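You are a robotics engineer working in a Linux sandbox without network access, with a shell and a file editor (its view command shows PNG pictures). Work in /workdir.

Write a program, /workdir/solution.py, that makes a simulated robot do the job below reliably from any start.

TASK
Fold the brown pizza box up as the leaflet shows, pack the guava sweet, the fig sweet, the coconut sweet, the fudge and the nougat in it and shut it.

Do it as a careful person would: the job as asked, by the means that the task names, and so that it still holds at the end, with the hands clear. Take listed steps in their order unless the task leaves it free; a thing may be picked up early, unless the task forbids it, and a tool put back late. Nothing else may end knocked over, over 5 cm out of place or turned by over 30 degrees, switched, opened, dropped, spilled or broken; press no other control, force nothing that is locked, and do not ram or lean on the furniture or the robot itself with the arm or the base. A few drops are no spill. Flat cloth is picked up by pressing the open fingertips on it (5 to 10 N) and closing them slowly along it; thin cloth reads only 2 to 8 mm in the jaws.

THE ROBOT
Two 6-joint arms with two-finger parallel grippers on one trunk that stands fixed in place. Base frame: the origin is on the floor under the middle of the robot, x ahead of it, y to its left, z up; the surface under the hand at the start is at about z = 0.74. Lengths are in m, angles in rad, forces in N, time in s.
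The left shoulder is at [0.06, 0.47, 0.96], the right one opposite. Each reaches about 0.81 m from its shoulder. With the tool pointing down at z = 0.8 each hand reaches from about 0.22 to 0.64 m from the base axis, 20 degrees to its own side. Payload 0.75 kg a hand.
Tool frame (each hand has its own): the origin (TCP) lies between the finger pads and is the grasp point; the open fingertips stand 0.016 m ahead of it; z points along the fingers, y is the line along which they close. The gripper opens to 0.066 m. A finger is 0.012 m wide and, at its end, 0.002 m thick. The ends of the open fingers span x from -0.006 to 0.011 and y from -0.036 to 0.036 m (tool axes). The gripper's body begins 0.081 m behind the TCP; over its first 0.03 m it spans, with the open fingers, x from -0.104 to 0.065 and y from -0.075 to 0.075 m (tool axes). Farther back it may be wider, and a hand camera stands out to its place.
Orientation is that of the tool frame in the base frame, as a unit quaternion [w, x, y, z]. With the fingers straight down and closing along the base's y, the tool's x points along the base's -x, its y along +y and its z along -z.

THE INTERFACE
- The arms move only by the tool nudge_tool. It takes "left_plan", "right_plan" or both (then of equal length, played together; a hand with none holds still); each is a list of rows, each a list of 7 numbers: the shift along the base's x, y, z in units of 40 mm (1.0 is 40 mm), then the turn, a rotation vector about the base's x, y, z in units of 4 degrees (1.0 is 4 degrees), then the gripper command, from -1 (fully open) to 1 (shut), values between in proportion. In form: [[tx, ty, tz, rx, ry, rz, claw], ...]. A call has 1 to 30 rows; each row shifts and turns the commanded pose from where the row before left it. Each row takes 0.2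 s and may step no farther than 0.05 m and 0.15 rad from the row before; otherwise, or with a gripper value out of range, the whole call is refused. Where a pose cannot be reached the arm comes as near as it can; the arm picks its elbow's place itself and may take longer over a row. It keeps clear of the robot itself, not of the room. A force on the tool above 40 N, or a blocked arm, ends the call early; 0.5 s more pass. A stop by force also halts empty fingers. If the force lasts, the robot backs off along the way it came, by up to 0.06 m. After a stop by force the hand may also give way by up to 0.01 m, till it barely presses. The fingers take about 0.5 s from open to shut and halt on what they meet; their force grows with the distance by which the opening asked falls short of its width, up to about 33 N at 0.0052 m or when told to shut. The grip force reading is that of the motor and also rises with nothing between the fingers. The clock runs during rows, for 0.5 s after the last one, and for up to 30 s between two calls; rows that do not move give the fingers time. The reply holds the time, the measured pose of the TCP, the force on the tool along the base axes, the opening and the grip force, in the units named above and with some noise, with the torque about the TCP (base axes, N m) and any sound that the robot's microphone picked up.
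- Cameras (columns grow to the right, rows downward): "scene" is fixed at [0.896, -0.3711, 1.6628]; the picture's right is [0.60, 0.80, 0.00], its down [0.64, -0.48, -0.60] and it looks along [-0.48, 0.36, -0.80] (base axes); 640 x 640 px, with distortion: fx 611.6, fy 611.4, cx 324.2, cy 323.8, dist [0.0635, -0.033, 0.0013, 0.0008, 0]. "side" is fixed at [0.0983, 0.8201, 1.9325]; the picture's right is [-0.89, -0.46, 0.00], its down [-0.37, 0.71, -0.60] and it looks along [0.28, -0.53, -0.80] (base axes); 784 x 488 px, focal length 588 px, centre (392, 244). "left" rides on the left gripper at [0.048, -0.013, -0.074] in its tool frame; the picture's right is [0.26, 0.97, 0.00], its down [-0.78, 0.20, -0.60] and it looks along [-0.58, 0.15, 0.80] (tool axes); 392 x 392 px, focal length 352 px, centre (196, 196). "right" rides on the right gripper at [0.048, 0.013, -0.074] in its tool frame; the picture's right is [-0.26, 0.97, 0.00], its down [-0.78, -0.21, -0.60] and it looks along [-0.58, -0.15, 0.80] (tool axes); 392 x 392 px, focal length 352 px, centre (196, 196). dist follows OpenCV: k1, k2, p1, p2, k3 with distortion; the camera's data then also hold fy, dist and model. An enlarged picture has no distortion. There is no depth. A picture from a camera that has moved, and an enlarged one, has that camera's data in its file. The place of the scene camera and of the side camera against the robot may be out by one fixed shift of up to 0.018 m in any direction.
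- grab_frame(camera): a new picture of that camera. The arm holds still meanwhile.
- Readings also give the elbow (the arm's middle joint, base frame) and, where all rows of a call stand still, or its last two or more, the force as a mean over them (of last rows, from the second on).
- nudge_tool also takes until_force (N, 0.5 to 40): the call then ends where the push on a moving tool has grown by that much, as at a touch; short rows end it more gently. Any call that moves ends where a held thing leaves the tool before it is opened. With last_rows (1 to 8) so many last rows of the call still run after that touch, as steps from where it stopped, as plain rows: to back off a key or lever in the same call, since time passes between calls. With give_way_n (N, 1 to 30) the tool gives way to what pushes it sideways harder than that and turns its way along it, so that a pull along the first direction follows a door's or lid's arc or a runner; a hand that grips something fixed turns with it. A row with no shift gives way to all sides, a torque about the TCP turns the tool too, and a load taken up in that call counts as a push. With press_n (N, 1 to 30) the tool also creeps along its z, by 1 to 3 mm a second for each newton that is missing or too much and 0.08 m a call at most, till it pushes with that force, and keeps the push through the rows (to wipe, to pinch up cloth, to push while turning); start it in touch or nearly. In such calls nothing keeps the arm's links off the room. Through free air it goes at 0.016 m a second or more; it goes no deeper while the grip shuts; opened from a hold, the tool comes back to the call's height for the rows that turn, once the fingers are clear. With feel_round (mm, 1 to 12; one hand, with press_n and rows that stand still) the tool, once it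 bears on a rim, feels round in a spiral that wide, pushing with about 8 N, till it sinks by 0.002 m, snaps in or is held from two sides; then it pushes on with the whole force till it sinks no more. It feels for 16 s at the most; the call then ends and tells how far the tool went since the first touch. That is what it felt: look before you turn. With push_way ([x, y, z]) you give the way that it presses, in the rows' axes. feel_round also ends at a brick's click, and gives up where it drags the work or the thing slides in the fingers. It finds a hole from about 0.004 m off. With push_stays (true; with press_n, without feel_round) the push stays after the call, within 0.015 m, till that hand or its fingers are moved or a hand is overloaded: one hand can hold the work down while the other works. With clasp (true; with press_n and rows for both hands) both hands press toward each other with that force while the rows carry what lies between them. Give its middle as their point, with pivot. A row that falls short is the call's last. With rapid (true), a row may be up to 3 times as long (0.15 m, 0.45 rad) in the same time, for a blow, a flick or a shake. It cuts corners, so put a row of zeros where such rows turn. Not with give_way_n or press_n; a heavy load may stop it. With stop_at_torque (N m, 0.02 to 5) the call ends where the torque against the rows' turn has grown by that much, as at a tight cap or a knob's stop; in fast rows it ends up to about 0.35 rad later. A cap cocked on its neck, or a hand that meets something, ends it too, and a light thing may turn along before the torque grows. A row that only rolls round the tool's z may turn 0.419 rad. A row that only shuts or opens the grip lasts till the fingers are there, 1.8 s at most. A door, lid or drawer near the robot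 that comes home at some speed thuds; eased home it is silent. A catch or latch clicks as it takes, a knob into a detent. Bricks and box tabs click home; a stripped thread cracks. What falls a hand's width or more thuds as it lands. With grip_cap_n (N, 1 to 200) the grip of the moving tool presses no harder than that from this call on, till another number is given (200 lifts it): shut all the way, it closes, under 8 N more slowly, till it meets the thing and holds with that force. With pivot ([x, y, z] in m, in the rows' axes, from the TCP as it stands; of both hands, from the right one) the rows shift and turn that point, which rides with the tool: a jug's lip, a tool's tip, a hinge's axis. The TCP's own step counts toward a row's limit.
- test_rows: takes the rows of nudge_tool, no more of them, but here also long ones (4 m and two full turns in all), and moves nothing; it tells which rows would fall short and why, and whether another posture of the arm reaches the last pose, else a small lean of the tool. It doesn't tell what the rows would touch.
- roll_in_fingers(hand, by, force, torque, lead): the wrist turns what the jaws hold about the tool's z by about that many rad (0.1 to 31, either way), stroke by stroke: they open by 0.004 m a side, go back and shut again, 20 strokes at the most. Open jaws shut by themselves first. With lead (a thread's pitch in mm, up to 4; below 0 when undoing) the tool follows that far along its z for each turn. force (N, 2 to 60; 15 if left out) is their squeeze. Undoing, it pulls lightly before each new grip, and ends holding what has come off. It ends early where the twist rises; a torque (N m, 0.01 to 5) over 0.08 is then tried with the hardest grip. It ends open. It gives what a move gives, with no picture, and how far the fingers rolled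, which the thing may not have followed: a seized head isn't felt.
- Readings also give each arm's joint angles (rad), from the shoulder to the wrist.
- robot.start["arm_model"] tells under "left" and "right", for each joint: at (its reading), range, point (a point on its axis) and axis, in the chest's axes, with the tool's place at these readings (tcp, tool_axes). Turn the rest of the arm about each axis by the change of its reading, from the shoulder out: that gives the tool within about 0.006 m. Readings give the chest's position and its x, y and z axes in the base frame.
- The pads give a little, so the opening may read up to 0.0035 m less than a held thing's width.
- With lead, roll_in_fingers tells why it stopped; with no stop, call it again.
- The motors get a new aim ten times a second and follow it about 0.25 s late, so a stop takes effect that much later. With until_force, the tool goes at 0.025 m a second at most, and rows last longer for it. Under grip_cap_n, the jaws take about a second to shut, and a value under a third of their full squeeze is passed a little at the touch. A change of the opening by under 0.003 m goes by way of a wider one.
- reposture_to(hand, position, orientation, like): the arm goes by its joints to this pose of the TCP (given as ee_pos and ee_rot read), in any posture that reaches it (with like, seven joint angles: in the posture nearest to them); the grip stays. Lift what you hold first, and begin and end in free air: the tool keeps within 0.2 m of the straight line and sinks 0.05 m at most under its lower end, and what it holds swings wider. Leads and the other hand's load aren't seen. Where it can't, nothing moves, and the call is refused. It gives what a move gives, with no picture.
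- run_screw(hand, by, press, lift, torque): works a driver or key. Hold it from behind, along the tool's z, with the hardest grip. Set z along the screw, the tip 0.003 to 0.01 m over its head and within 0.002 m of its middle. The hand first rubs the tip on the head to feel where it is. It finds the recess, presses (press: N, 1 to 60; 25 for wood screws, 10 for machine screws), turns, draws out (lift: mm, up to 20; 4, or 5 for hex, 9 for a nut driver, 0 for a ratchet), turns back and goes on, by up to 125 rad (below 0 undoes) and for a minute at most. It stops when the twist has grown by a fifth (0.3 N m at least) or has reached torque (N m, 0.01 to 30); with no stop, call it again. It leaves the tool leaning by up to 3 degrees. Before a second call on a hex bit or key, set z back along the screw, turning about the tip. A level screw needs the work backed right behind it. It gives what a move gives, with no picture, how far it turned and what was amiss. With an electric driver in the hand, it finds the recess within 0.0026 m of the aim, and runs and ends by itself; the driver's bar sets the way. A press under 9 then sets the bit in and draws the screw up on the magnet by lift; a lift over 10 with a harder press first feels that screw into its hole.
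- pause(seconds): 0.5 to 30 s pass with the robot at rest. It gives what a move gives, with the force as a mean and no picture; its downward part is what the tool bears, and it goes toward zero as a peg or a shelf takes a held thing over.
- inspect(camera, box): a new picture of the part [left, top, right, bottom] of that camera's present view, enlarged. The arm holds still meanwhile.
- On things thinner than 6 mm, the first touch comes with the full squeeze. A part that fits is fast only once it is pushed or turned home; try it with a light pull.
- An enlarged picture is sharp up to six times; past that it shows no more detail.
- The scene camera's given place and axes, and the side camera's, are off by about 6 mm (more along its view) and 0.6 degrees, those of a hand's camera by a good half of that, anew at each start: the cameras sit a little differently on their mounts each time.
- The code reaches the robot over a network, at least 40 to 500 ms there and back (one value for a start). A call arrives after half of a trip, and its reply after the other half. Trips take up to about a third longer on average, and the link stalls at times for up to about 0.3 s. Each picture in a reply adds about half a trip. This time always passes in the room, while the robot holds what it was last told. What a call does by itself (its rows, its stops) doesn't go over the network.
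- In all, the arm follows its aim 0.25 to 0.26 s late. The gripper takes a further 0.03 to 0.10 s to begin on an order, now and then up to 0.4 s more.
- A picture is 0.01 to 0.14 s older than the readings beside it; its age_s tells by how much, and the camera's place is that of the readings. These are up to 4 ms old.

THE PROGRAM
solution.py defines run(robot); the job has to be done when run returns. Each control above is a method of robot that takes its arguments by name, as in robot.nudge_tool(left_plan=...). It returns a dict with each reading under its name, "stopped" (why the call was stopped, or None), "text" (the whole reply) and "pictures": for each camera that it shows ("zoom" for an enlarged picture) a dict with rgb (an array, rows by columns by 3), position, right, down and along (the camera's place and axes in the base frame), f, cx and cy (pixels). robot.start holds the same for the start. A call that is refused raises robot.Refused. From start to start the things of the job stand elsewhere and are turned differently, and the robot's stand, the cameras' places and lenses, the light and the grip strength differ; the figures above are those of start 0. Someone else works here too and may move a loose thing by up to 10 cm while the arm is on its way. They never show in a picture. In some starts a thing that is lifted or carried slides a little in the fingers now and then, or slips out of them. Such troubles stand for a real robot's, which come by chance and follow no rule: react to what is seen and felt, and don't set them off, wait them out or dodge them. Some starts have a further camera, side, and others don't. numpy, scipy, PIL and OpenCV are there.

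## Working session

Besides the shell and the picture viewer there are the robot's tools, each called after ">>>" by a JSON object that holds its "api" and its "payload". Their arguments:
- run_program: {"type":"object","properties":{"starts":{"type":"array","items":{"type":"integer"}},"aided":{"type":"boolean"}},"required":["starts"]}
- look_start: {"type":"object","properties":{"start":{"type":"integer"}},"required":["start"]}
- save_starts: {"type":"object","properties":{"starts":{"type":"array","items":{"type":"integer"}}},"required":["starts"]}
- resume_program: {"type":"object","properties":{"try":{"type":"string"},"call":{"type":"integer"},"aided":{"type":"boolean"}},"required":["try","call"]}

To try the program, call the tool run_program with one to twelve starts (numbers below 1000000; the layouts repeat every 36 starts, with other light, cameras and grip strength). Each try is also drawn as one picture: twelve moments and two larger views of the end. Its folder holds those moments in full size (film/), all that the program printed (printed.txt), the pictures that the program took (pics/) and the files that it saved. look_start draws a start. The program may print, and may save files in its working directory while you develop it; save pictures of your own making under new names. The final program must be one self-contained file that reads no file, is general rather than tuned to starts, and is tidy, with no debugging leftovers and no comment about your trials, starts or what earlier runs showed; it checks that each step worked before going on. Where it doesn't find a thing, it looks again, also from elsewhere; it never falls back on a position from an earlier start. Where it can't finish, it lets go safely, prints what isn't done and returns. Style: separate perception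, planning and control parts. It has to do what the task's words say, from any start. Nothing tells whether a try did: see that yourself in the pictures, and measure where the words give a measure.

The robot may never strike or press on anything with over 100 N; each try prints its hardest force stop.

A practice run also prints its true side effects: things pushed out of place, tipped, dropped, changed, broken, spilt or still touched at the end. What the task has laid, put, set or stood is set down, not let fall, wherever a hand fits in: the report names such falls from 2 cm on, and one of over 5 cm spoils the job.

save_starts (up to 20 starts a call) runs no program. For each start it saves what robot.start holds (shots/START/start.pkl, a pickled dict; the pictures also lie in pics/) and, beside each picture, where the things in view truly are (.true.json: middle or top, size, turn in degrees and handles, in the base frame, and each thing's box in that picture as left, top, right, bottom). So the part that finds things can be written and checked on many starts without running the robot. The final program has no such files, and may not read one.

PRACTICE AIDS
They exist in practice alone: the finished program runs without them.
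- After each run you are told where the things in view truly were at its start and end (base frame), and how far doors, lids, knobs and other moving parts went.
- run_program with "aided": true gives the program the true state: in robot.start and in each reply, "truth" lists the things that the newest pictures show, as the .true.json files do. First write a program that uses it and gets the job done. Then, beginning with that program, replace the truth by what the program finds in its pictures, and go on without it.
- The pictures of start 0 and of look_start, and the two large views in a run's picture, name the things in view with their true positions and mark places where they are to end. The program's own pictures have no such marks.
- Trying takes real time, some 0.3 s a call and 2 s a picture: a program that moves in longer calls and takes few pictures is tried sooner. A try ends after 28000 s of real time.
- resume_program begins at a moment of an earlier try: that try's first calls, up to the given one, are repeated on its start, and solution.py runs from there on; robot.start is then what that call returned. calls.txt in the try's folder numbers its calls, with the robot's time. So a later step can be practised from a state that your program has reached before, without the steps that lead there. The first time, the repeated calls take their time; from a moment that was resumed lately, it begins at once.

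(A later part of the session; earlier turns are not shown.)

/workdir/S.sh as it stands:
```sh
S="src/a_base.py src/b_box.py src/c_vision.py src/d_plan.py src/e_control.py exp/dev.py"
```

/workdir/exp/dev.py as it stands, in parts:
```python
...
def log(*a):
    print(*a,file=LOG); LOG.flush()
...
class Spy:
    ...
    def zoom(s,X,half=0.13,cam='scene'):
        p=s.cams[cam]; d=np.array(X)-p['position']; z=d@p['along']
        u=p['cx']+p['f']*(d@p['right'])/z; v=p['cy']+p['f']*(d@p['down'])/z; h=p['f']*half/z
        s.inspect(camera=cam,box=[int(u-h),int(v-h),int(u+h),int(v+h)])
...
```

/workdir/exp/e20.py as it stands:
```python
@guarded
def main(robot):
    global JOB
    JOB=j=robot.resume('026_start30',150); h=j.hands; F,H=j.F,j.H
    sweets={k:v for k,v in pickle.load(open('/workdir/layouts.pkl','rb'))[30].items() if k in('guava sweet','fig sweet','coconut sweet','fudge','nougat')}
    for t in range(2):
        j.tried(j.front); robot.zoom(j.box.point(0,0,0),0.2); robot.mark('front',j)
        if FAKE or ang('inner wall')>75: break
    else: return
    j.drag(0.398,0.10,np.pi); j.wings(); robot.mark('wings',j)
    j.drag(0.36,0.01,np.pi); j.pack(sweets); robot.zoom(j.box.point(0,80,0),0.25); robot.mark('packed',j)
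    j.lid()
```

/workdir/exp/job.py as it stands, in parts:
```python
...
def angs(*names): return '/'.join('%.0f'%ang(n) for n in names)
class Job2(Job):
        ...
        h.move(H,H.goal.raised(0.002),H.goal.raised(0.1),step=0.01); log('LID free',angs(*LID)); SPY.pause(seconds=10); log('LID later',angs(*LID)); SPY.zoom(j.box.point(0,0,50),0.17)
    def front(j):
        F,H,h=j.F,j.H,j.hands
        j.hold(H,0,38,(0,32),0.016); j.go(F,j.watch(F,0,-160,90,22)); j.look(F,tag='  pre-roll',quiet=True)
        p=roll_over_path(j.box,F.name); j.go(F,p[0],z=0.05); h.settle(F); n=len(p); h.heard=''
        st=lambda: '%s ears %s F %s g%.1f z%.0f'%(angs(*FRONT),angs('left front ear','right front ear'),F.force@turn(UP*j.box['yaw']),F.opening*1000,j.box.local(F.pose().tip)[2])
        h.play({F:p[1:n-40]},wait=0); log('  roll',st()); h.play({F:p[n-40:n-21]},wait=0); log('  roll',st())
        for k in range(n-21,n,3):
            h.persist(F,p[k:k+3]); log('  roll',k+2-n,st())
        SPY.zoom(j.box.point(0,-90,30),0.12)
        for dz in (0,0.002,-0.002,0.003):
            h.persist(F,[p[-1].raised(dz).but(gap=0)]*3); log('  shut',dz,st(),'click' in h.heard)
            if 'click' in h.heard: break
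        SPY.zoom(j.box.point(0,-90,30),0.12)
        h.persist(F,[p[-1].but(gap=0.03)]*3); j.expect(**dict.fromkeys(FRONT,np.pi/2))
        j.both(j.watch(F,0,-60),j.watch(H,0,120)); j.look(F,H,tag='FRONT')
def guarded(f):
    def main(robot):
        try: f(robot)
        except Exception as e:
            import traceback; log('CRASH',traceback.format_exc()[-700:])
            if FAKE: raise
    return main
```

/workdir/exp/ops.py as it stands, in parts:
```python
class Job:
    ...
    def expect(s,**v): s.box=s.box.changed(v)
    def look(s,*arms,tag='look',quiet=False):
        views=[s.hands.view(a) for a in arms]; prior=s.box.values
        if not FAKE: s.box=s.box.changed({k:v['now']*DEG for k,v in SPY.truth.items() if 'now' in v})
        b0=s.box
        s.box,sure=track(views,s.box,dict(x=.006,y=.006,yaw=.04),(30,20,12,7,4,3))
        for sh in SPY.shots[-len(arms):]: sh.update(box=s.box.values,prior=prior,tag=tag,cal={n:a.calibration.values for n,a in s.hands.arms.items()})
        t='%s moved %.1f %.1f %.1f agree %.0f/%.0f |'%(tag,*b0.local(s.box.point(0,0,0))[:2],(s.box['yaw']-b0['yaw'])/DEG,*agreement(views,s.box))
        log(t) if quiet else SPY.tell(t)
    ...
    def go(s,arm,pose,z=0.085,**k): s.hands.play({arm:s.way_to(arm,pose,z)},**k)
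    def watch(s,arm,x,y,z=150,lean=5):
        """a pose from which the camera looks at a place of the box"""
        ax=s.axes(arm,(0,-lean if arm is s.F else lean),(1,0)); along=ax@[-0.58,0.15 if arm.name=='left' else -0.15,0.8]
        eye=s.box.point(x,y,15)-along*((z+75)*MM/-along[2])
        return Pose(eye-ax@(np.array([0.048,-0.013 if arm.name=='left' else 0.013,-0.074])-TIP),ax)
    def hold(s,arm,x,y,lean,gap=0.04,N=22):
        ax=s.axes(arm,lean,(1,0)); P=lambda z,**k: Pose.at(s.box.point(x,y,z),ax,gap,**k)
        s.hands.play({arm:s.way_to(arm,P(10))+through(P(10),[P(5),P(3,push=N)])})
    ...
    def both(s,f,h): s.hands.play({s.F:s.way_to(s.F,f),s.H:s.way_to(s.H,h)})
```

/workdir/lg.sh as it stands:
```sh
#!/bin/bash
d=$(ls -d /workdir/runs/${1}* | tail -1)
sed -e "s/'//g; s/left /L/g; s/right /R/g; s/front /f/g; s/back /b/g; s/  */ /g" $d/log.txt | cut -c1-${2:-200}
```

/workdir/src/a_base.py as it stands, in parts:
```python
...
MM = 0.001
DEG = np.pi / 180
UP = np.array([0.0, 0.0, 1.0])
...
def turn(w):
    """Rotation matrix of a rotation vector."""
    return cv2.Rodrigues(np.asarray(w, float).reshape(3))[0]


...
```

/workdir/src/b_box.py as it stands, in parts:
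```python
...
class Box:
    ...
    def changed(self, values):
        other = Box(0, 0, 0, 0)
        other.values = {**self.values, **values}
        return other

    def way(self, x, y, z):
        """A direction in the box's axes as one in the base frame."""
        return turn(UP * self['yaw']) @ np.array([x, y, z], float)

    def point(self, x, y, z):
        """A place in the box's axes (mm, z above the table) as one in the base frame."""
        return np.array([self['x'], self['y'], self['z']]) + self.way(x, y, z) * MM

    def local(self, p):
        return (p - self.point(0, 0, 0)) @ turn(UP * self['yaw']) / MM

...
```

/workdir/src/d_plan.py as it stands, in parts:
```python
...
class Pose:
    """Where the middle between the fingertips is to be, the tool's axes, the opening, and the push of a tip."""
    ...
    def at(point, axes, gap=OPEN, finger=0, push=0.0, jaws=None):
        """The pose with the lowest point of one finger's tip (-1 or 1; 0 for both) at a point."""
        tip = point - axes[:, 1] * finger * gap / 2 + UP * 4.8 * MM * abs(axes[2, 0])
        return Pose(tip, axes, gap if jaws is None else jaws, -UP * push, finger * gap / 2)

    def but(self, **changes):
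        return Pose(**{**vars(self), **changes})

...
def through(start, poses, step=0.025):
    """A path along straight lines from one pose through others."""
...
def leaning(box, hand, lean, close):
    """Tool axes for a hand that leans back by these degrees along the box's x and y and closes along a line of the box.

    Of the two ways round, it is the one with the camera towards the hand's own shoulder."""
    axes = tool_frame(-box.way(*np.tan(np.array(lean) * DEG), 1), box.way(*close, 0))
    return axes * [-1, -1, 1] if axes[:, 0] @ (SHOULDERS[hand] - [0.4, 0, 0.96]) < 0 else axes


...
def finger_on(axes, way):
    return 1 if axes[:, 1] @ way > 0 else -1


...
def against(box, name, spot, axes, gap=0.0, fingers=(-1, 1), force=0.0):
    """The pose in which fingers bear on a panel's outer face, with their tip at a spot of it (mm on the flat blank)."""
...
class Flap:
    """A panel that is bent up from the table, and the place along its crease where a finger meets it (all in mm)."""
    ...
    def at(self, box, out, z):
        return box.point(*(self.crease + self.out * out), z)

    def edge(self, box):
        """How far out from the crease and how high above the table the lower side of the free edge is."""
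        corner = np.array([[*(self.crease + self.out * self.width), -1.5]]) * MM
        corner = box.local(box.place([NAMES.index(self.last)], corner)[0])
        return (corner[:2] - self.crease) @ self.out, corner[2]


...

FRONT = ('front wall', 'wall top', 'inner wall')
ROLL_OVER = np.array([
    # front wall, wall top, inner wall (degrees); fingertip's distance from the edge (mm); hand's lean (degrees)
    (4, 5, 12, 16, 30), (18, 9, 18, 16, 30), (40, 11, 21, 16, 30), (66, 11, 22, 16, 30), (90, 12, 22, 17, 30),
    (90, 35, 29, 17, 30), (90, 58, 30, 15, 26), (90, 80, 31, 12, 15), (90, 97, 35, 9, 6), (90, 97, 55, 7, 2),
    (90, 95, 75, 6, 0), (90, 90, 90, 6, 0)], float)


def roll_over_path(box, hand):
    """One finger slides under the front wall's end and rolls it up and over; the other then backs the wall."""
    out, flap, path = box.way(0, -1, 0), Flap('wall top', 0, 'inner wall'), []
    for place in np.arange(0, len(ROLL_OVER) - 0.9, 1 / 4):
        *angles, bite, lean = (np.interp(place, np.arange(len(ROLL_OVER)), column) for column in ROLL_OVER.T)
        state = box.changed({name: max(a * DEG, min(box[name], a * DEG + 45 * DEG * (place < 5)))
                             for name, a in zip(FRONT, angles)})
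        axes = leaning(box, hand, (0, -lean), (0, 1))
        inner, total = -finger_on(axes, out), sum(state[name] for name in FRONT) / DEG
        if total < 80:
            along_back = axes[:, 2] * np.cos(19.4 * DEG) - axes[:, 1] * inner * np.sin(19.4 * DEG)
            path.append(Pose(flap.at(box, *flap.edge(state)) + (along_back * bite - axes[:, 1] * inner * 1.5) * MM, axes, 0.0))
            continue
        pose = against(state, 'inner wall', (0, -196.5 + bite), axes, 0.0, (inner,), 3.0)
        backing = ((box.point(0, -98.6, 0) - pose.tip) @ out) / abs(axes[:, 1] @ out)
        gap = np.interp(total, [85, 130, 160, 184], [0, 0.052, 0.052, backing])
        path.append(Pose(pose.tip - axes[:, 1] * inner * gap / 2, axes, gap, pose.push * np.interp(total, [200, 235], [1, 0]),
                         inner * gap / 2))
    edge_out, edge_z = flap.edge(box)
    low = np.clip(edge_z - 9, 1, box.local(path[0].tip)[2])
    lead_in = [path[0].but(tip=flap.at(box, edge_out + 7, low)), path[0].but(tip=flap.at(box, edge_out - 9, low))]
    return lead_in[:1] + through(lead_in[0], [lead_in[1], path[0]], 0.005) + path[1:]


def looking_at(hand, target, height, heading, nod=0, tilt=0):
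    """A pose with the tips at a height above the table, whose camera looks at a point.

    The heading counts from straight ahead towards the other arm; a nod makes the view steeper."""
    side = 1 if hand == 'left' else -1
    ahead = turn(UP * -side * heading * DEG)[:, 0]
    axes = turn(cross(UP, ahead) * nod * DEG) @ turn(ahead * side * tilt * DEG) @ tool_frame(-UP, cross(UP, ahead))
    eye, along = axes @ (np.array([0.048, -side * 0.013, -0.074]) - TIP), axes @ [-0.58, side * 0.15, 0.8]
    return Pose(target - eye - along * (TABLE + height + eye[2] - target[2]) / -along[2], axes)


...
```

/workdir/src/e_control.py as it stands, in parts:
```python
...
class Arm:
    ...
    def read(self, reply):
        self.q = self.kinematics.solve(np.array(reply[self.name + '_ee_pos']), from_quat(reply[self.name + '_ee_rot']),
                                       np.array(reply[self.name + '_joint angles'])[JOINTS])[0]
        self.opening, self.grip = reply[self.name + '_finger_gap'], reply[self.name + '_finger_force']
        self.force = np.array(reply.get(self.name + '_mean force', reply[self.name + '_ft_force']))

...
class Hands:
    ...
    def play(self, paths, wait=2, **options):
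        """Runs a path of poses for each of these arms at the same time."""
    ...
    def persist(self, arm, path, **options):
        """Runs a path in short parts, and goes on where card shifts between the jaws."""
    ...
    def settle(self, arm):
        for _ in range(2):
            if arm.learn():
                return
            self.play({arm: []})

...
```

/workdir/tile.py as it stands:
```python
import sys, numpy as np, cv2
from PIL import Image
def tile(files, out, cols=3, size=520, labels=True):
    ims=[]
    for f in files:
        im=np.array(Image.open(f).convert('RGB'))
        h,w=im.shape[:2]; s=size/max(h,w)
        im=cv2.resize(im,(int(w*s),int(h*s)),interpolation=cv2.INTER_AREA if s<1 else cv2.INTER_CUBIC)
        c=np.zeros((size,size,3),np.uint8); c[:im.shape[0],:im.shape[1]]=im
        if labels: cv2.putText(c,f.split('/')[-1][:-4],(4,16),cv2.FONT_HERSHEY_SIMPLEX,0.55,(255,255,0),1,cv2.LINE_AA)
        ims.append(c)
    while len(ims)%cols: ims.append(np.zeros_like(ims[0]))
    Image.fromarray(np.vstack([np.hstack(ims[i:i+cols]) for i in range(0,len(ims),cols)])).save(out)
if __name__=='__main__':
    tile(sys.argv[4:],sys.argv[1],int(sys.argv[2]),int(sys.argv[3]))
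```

```bash
cd /workdir && ./lg.sh 027_start30 130 | grep -v "^TEXT.*times" | head -40; python3 tile.py v/a.png 3 500 $(ls runs/027_start30/pics/*zoom.png | head -3)
```

```text
TEXT #153 taken
 pre-roll moved -1.5 1.0 -0.0 agree 129/200 |
 roll 8/12/24 ears 90/89 F [ 2.4 -5.6 -3.6] g0.0 z33
 roll 88/50/33 ears 90/89 F [ 3.3 -3.1 4.1] g46.6 z49
 roll -19 90/63/32 ears 90/90 F [ 5.3 -4.9 4.7] g43.3 z42
 roll -16 90/79/34 ears 90/91 F [ 5. -5.2 5.5] g41.2 z33
TEXT #160 stopped in row 3 (Lhand): the held thing Lthe tool; the commanded pose is now the measured one
STOPPED #160 stopped in row 3 (Lhand): the held thing Lthe tool; the commanded pose is now the measured one
 roll -13 90/94/30 ears 90/90 F [-0.2 0.1 -0.2] g37.2 z28
 roll -10 90/97/31 ears 90/90 F [ 5.8 -8.7 2.3] g31.2 z30
STOPPED #163 stopped in row 3 (Lhand): the held thing Lthe tool; the commanded pose is now the measured one
 roll -7 90/96/46 ears 90/90 F [ 5.9 -5.6 4.4] g23.2 z29
 roll -4 90/98/58 ears 90/90 F [-1.5 2.7 6.4] g17.2 z29
 roll -1 90/98/60 ears 90/90 F [-6.7 8.5 0.4] g16.3 z29
 shut 0 89/98/60 ears 90/90 F [-6.1 8.1 -0.7] g16.1 z29 False
 shut 0.002 89/97/61 ears 90/90 F [-7.9 10.7 -3.2] g15.8 z29 False
 shut -0.002 89/97/62 ears 90/90 F [ 1.1 0.8 10.8] g15.8 z29 False
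 shut 0.003 89/97/62 ears 90/90 F [-2.6 5. -4.2] g15.8 z29 False
FRONT moved 1.5 2.1 -0.4 agree 235/423 | #176 t361 [390. 20. 741.] -180.0 {inner wall: 34.2, wall top: 56.8, fwall: 51.9, Lfear: 8
MARK f177
 pre-roll moved -0.2 4.3 0.0 agree 73/108 |
 roll 38/55/33 ears 90/87 F [ 4.2 -4.2 2.3] g52.1 z52
 roll 84/23/43 ears 90/89 F [ 7.9 -8.7 18.6] g50.2 z60
 roll -19 90/15/51 ears 90/90 F [ 9.3 -8.4 20.9] g49.4 z57
 roll -16 90/21/53 ears 90/90 F [ 13.8 -11.8 26.3] g49.4 z54
 roll -13 90/27/54 ears 90/90 F [ 14.1 -12.3 28.2] g49.4 z51
 roll -10 90/29/54 ears 91/91 F [ 16.1 -13.1 31.4] g49.4 z50
 roll -7 90/30/54 ears 91/91 F [13. -8.3 33.9] g49.3 z49
 roll -4 90/30/56 ears 90/90 F [ 5.1 2.1 35.6] g49.2 z49
 roll -1 85/34/57 ears 90/89 F [ 7.2 0.6 25.5] g49.1 z49
 shut 0 84/34/57 ears 90/89 F [ 7.4 -0.2 25.6] g49.1 z49 False
 shut 0.002 81/37/58 ears 90/89 F [ 6.9 -0.8 23.7] g49.0 z48 False
TEXT #196 stops so far: 1, the hardest at 46 N
TEXT #196 stopped in row 3 (Lhand): the force on the tool passed its limit at 46 N (the readings are from after the stop); the com
STOPPED #196 stopped in row 3 (Lhand): the force on the tool passed its limit at 46 N (the readings are from after the stop); the 
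SETBACK fstopped in row 3 (Lhand): the force on the tool passed its limit a
 regained moved -3.1 6.9 -0.8 agree 56/114 | #201 t404 [395. 9. 741.] 179.0 {inner wall: 33.6, wall top: 35.9, fwall: 52.0, Lfear:
MARK f202
```

View /workdir/v/a.png

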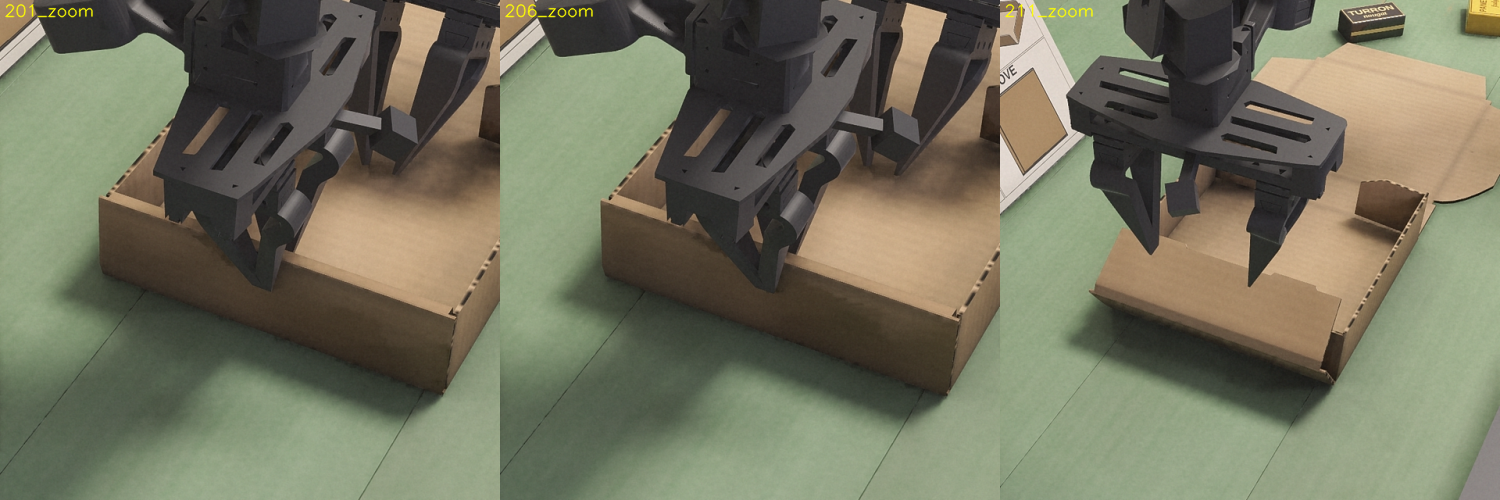

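```bash
cd /workdir && python3 - <<'E'
s=open('src/d_plan.py').read()
a=s.index("FRONT = ("); b=s.index('def looking_at')
s=s[:a]+'''FRONT = ('front wall', 'wall top', 'inner wall')
RAISING = np.array([(4, 5, 12), (18, 9, 18), (40, 11, 21), (66, 11, 22), (90, 12, 22), (90, 35, 29), (90, 48, 30)], float)


def astride(box, hand, y, z, gap, lean, push=0.0):
    """A pose astride the front wall, given by its outer fingertip's place and the opening (mm)."""
    axes = leaning(box, hand, (0, -lean), (0, 1))
    return Pose.at(box.point(0, y, z), axes, gap * MM, finger_on(axes, box.way(0, -1, 0)), push).but(finger=0.0)


def raise_front_path(box, hand):
    """One finger slides under the end of the front wall's strip and raises it; the other then backs the wall."""
    if box['wall top'] + box['inner wall'] > 62 * DEG:
        first = astride(box, hand, -168, 20, 66, 38)
        return [first] + through(first, [astride(box, hand, -118, 24, 66, 38), astride(box, hand, -99, 32, 62, 34)], 0.005)
    flap, axes, path = Flap('wall top', 0, 'inner wall'), leaning(box, hand, (0, -30), (0, 1)), []
    inner = finger_on(axes, box.way(0, 1, 0))
    for place in np.arange(0, len(RAISING) - 0.9, 1 / 4):
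        angles = (np.interp(place, np.arange(len(RAISING)), column) * DEG for column in RAISING.T)
        state = box.changed({name: max(angle, box[name]) for name, angle in zip(FRONT, angles)})
        total = sum(state[name] for name in FRONT) / DEG
        if total < 80:
            along_back = axes[:, 2] * np.cos(19.4 * DEG) - axes[:, 1] * inner * np.sin(19.4 * DEG)
            path.append(Pose(flap.at(box, *flap.edge(state)) + (along_back * 16 - axes[:, 1] * inner * 1.5) * MM, axes, 0.0))
        else:
            pose, gap = against(state, 'inner wall', (0, -180), axes, 0.0, (inner,), 3.0), np.interp(total, [85, 130], [0, 0.052])
            path.append(Pose(pose.tip - axes[:, 1] * inner * gap / 2, axes, gap, pose.push, inner * gap / 2))
    edge_out, edge_z = flap.edge(box)
    low = np.clip(edge_z - 9, 1, box.local(path[0].tip)[2])
    outside, under = (path[0].but(tip=flap.at(box, edge_out + offset, low)) for offset in (7, -9))
    return [outside] + through(outside, [under, path[0]], 0.005) + path[1:]


def roll_in_path(box, hand, start):
    """The fingers go down astride the front wall, which folds the inner wall down between them."""
    return through(start, [astride(box, hand, -99, *values) for values in (
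        (38, 46, 27, 3), (33, 40, 18, 7), (24, 36, 8, 8), (12, 35, 0, 8), (7, 35, 0, 5))], 0.004)


'''+s[b:]
open('src/d_plan.py','w').write(s)
s=open('exp/job.py').read()
a=s.index("    def front(j)"); b=s.index("def guarded")
s=s[:a]+'''    def front(j,close=True):
        F,H,h=j.F,j.H,j.hands
        j.hold(H,0,38,(0,32),0.016); j.go(F,j.watch(F,0,-160,90,22),z=0.1); j.look(F,tag='  pre-roll',quiet=True)
        p=raise_front_path(j.box,F.name); j.go(F,p[0],z=0.09); h.settle(F); h.heard=''
        st=lambda: '%s ears %s F %s g%.1f y%.0f z%.0f'%(angs(*FRONT),angs('left front ear','right front ear'),F.force@turn(UP*j.box['yaw']),F.opening*1000,*j.box.local(F.pose().tip)[1:])
        h.play({F:p[1:]},wait=0); log('  raised',st()); p=roll_in_path(j.box,F.name,p[-1])
        for k in range(0,len(p),3):
            h.persist(F,p[k:k+3]); log('  roll',k,st())
        for z in (7,5,9) if close else ():
            h.persist(F,[astride(j.box,F.name,-98.5,z,g,0,2) for g in (30,24,18,13)]+[astride(j.box,F.name,-98.5,z,10,0).but(gap=0.0)]*2); log('  shut',z,st(),'click' in h.heard)
            if 'click' in h.heard: break
            h.persist(F,[astride(j.box,F.name,-99,z,g,0,2) for g in (20,30,30)])
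        SPY.zoom(j.box.point(0,-90,30),0.12)
        if close: h.persist(F,[astride(j.box,F.name,-104,9,24,0)]*3)
        j.expect(**dict.fromkeys(FRONT,np.pi/2))
        j.both(j.watch(F,0,-60),j.watch(H,0,120)); j.look(F,H,tag='FRONT')
'''+s[b:]
open('exp/job.py','w').write(s)
E
sed -i "s/    for t in range(2):/    j.tried(j.front,False)\n    for t in range(2):/" exp/e20.py; . ./S.sh; ./mk.sh $S exp/ops.py exp/job.py exp/e20.py; python3 fake.py 30 026_start30 150 | cut -c1-150; grep "PACK F\|SETB\|  roll\|raised" /tmp/fake/log.txt | cut -c1-100 | head -14
```

```text
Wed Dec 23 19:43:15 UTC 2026
pre-roll                     NEAR 159 {'hands rails-blob': 17}
                             NEAR 162 {'hands rails-blob': 8}
pre-roll                     NEAR 173 {'hands rails-blob': 17}
                             NEAR 186 {'hands rails-blob': 18}
pre-bend                     NEAR 211 {'hands blob-blob': 13}
pre-bend                     NEAR 230 {'hands blob-blob': 13}
pre-bend                     NEAR 249 {'hands blob-rails': 9}
                             NEAR 251 {'hands blob-rails': 10}
lifted                       NEAR 309 {'right body-table': 28}
time 412.99999999999994 calls 326
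  raised -0/2/10 ears 90/89 F [-0.1 -0.7  0.2] g52.0 y-86 z49
  roll 0 -0/2/10 ears 90/89 F [-0.1 -0.7  0.2] g44.0 y-79 z45
  roll 3 -0/2/10 ears 90/89 F [-0.1 -0.7  0.2] g39.0 y-80 z36
  roll 6 -0/2/10 ears 90/89 F [-0.1 -0.7  0.2] g36.0 y-81 z26
  roll 9 -0/2/10 ears 90/89 F [-0.1 -0.7  0.2] g35.2 y-81 z16
  roll 12 -0/2/10 ears 90/89 F [-0.1 -0.7  0.2] g35.0 y-82 z7
  raised -0/2/10 ears 90/89 F [-0.1 -0.7  0.2] g62.0 y-73 z49
  roll 0 -0/2/10 ears 90/89 F [-0.1 -0.7  0.2] g44.0 y-79 z45
  roll 3 -0/2/10 ears 90/89 F [-0.1 -0.7  0.2] g39.0 y-80 z36
  roll 6 -0/2/10 ears 90/89 F [-0.1 -0.7  0.2] g36.0 y-81 z26
  roll 9 -0/2/10 ears 90/89 F [-0.1 -0.7  0.2] g35.2 y-81 z16
  roll 12 -0/2/10 ears 90/89 F [-0.1 -0.7  0.2] g35.0 y-82 z7
```

```bash
cd /workdir; ls; ls src exp; wc -l src/* exp/ops.py exp/job.py exp/e20.py exp/dev.py; cat S.sh mk.sh lg.sh; cat exp/e20.py
```

```text
S.sh
an1.pkl
an1.py
an2.py
an3.py
an4.py
an5.pkl
an5.py
an6.py
cal30.pkl
cal_005_start21.pkl
cal_005_start30.pkl
devutil.py
exp
fake.py
flatfit.py
kin.py
layouts.pkl
lg.sh
lib.py
mk.sh
pics
runs
shots
solution.py
src
start0
t1.py
t2.py
t3.py
t4.py
t5.py
t6.py
t7.py
tile.py
v
exp:
ctl0.py
ctl1.py
dev.py
e1.py
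e10.py
e11.py
e12.py
e13.py
e14.py
e15.py
e16.py
e17.py
e18.py
e19.py
e2.py
e20.py
e3.py
e4.py
e5.py
e6.py
e7.py
e8.py
e9.py
job.py
ops.py

src:
a_base.py
b_box.py
c_vision.py
d_plan.py
e_control.py
  103 src/a_base.py
  126 src/b_box.py
  285 src/c_vision.py
  254 src/d_plan.py
  182 src/e_control.py
   83 exp/ops.py
  137 exp/job.py
   13 exp/e20.py
   64 exp/dev.py
 1247 total
S="src/a_base.py src/b_box.py src/c_vision.py src/d_plan.py src/e_control.py exp/dev.py"
#!/bin/bash
cat "$@" > /workdir/solution.py; python3 -c "import ast;ast.parse(open('/workdir/solution.py').read())"; date
#!/bin/bash
d=$(ls -d /workdir/runs/${1}* | tail -1)
sed -e "s/'//g; s/left /L/g; s/right /R/g; s/front /f/g; s/back /b/g; s/  */ /g" $d/log.txt | cut -c1-${2:-200}
@guarded
def main(robot):
    global JOB
    JOB=j=robot.resume('026_start30',150); h=j.hands; F,H=j.F,j.H
    sweets={k:v for k,v in pickle.load(open('/workdir/layouts.pkl','rb'))[30].items() if k in('guava sweet','fig sweet','coconut sweet','fudge','nougat')}
    j.tried(j.front,False)
    for t in range(2):
        j.tried(j.front); robot.zoom(j.box.point(0,0,0),0.2); robot.mark('front',j)
        if FAKE or ang('inner wall')>75: break
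    else: return
    j.drag(0.398,0.10,np.pi); j.wings(); robot.mark('wings',j)
    j.drag(0.36,0.01,np.pi); j.pack(sweets); robot.zoom(j.box.point(0,80,0),0.25); robot.mark('packed',j)
    j.lid()
```

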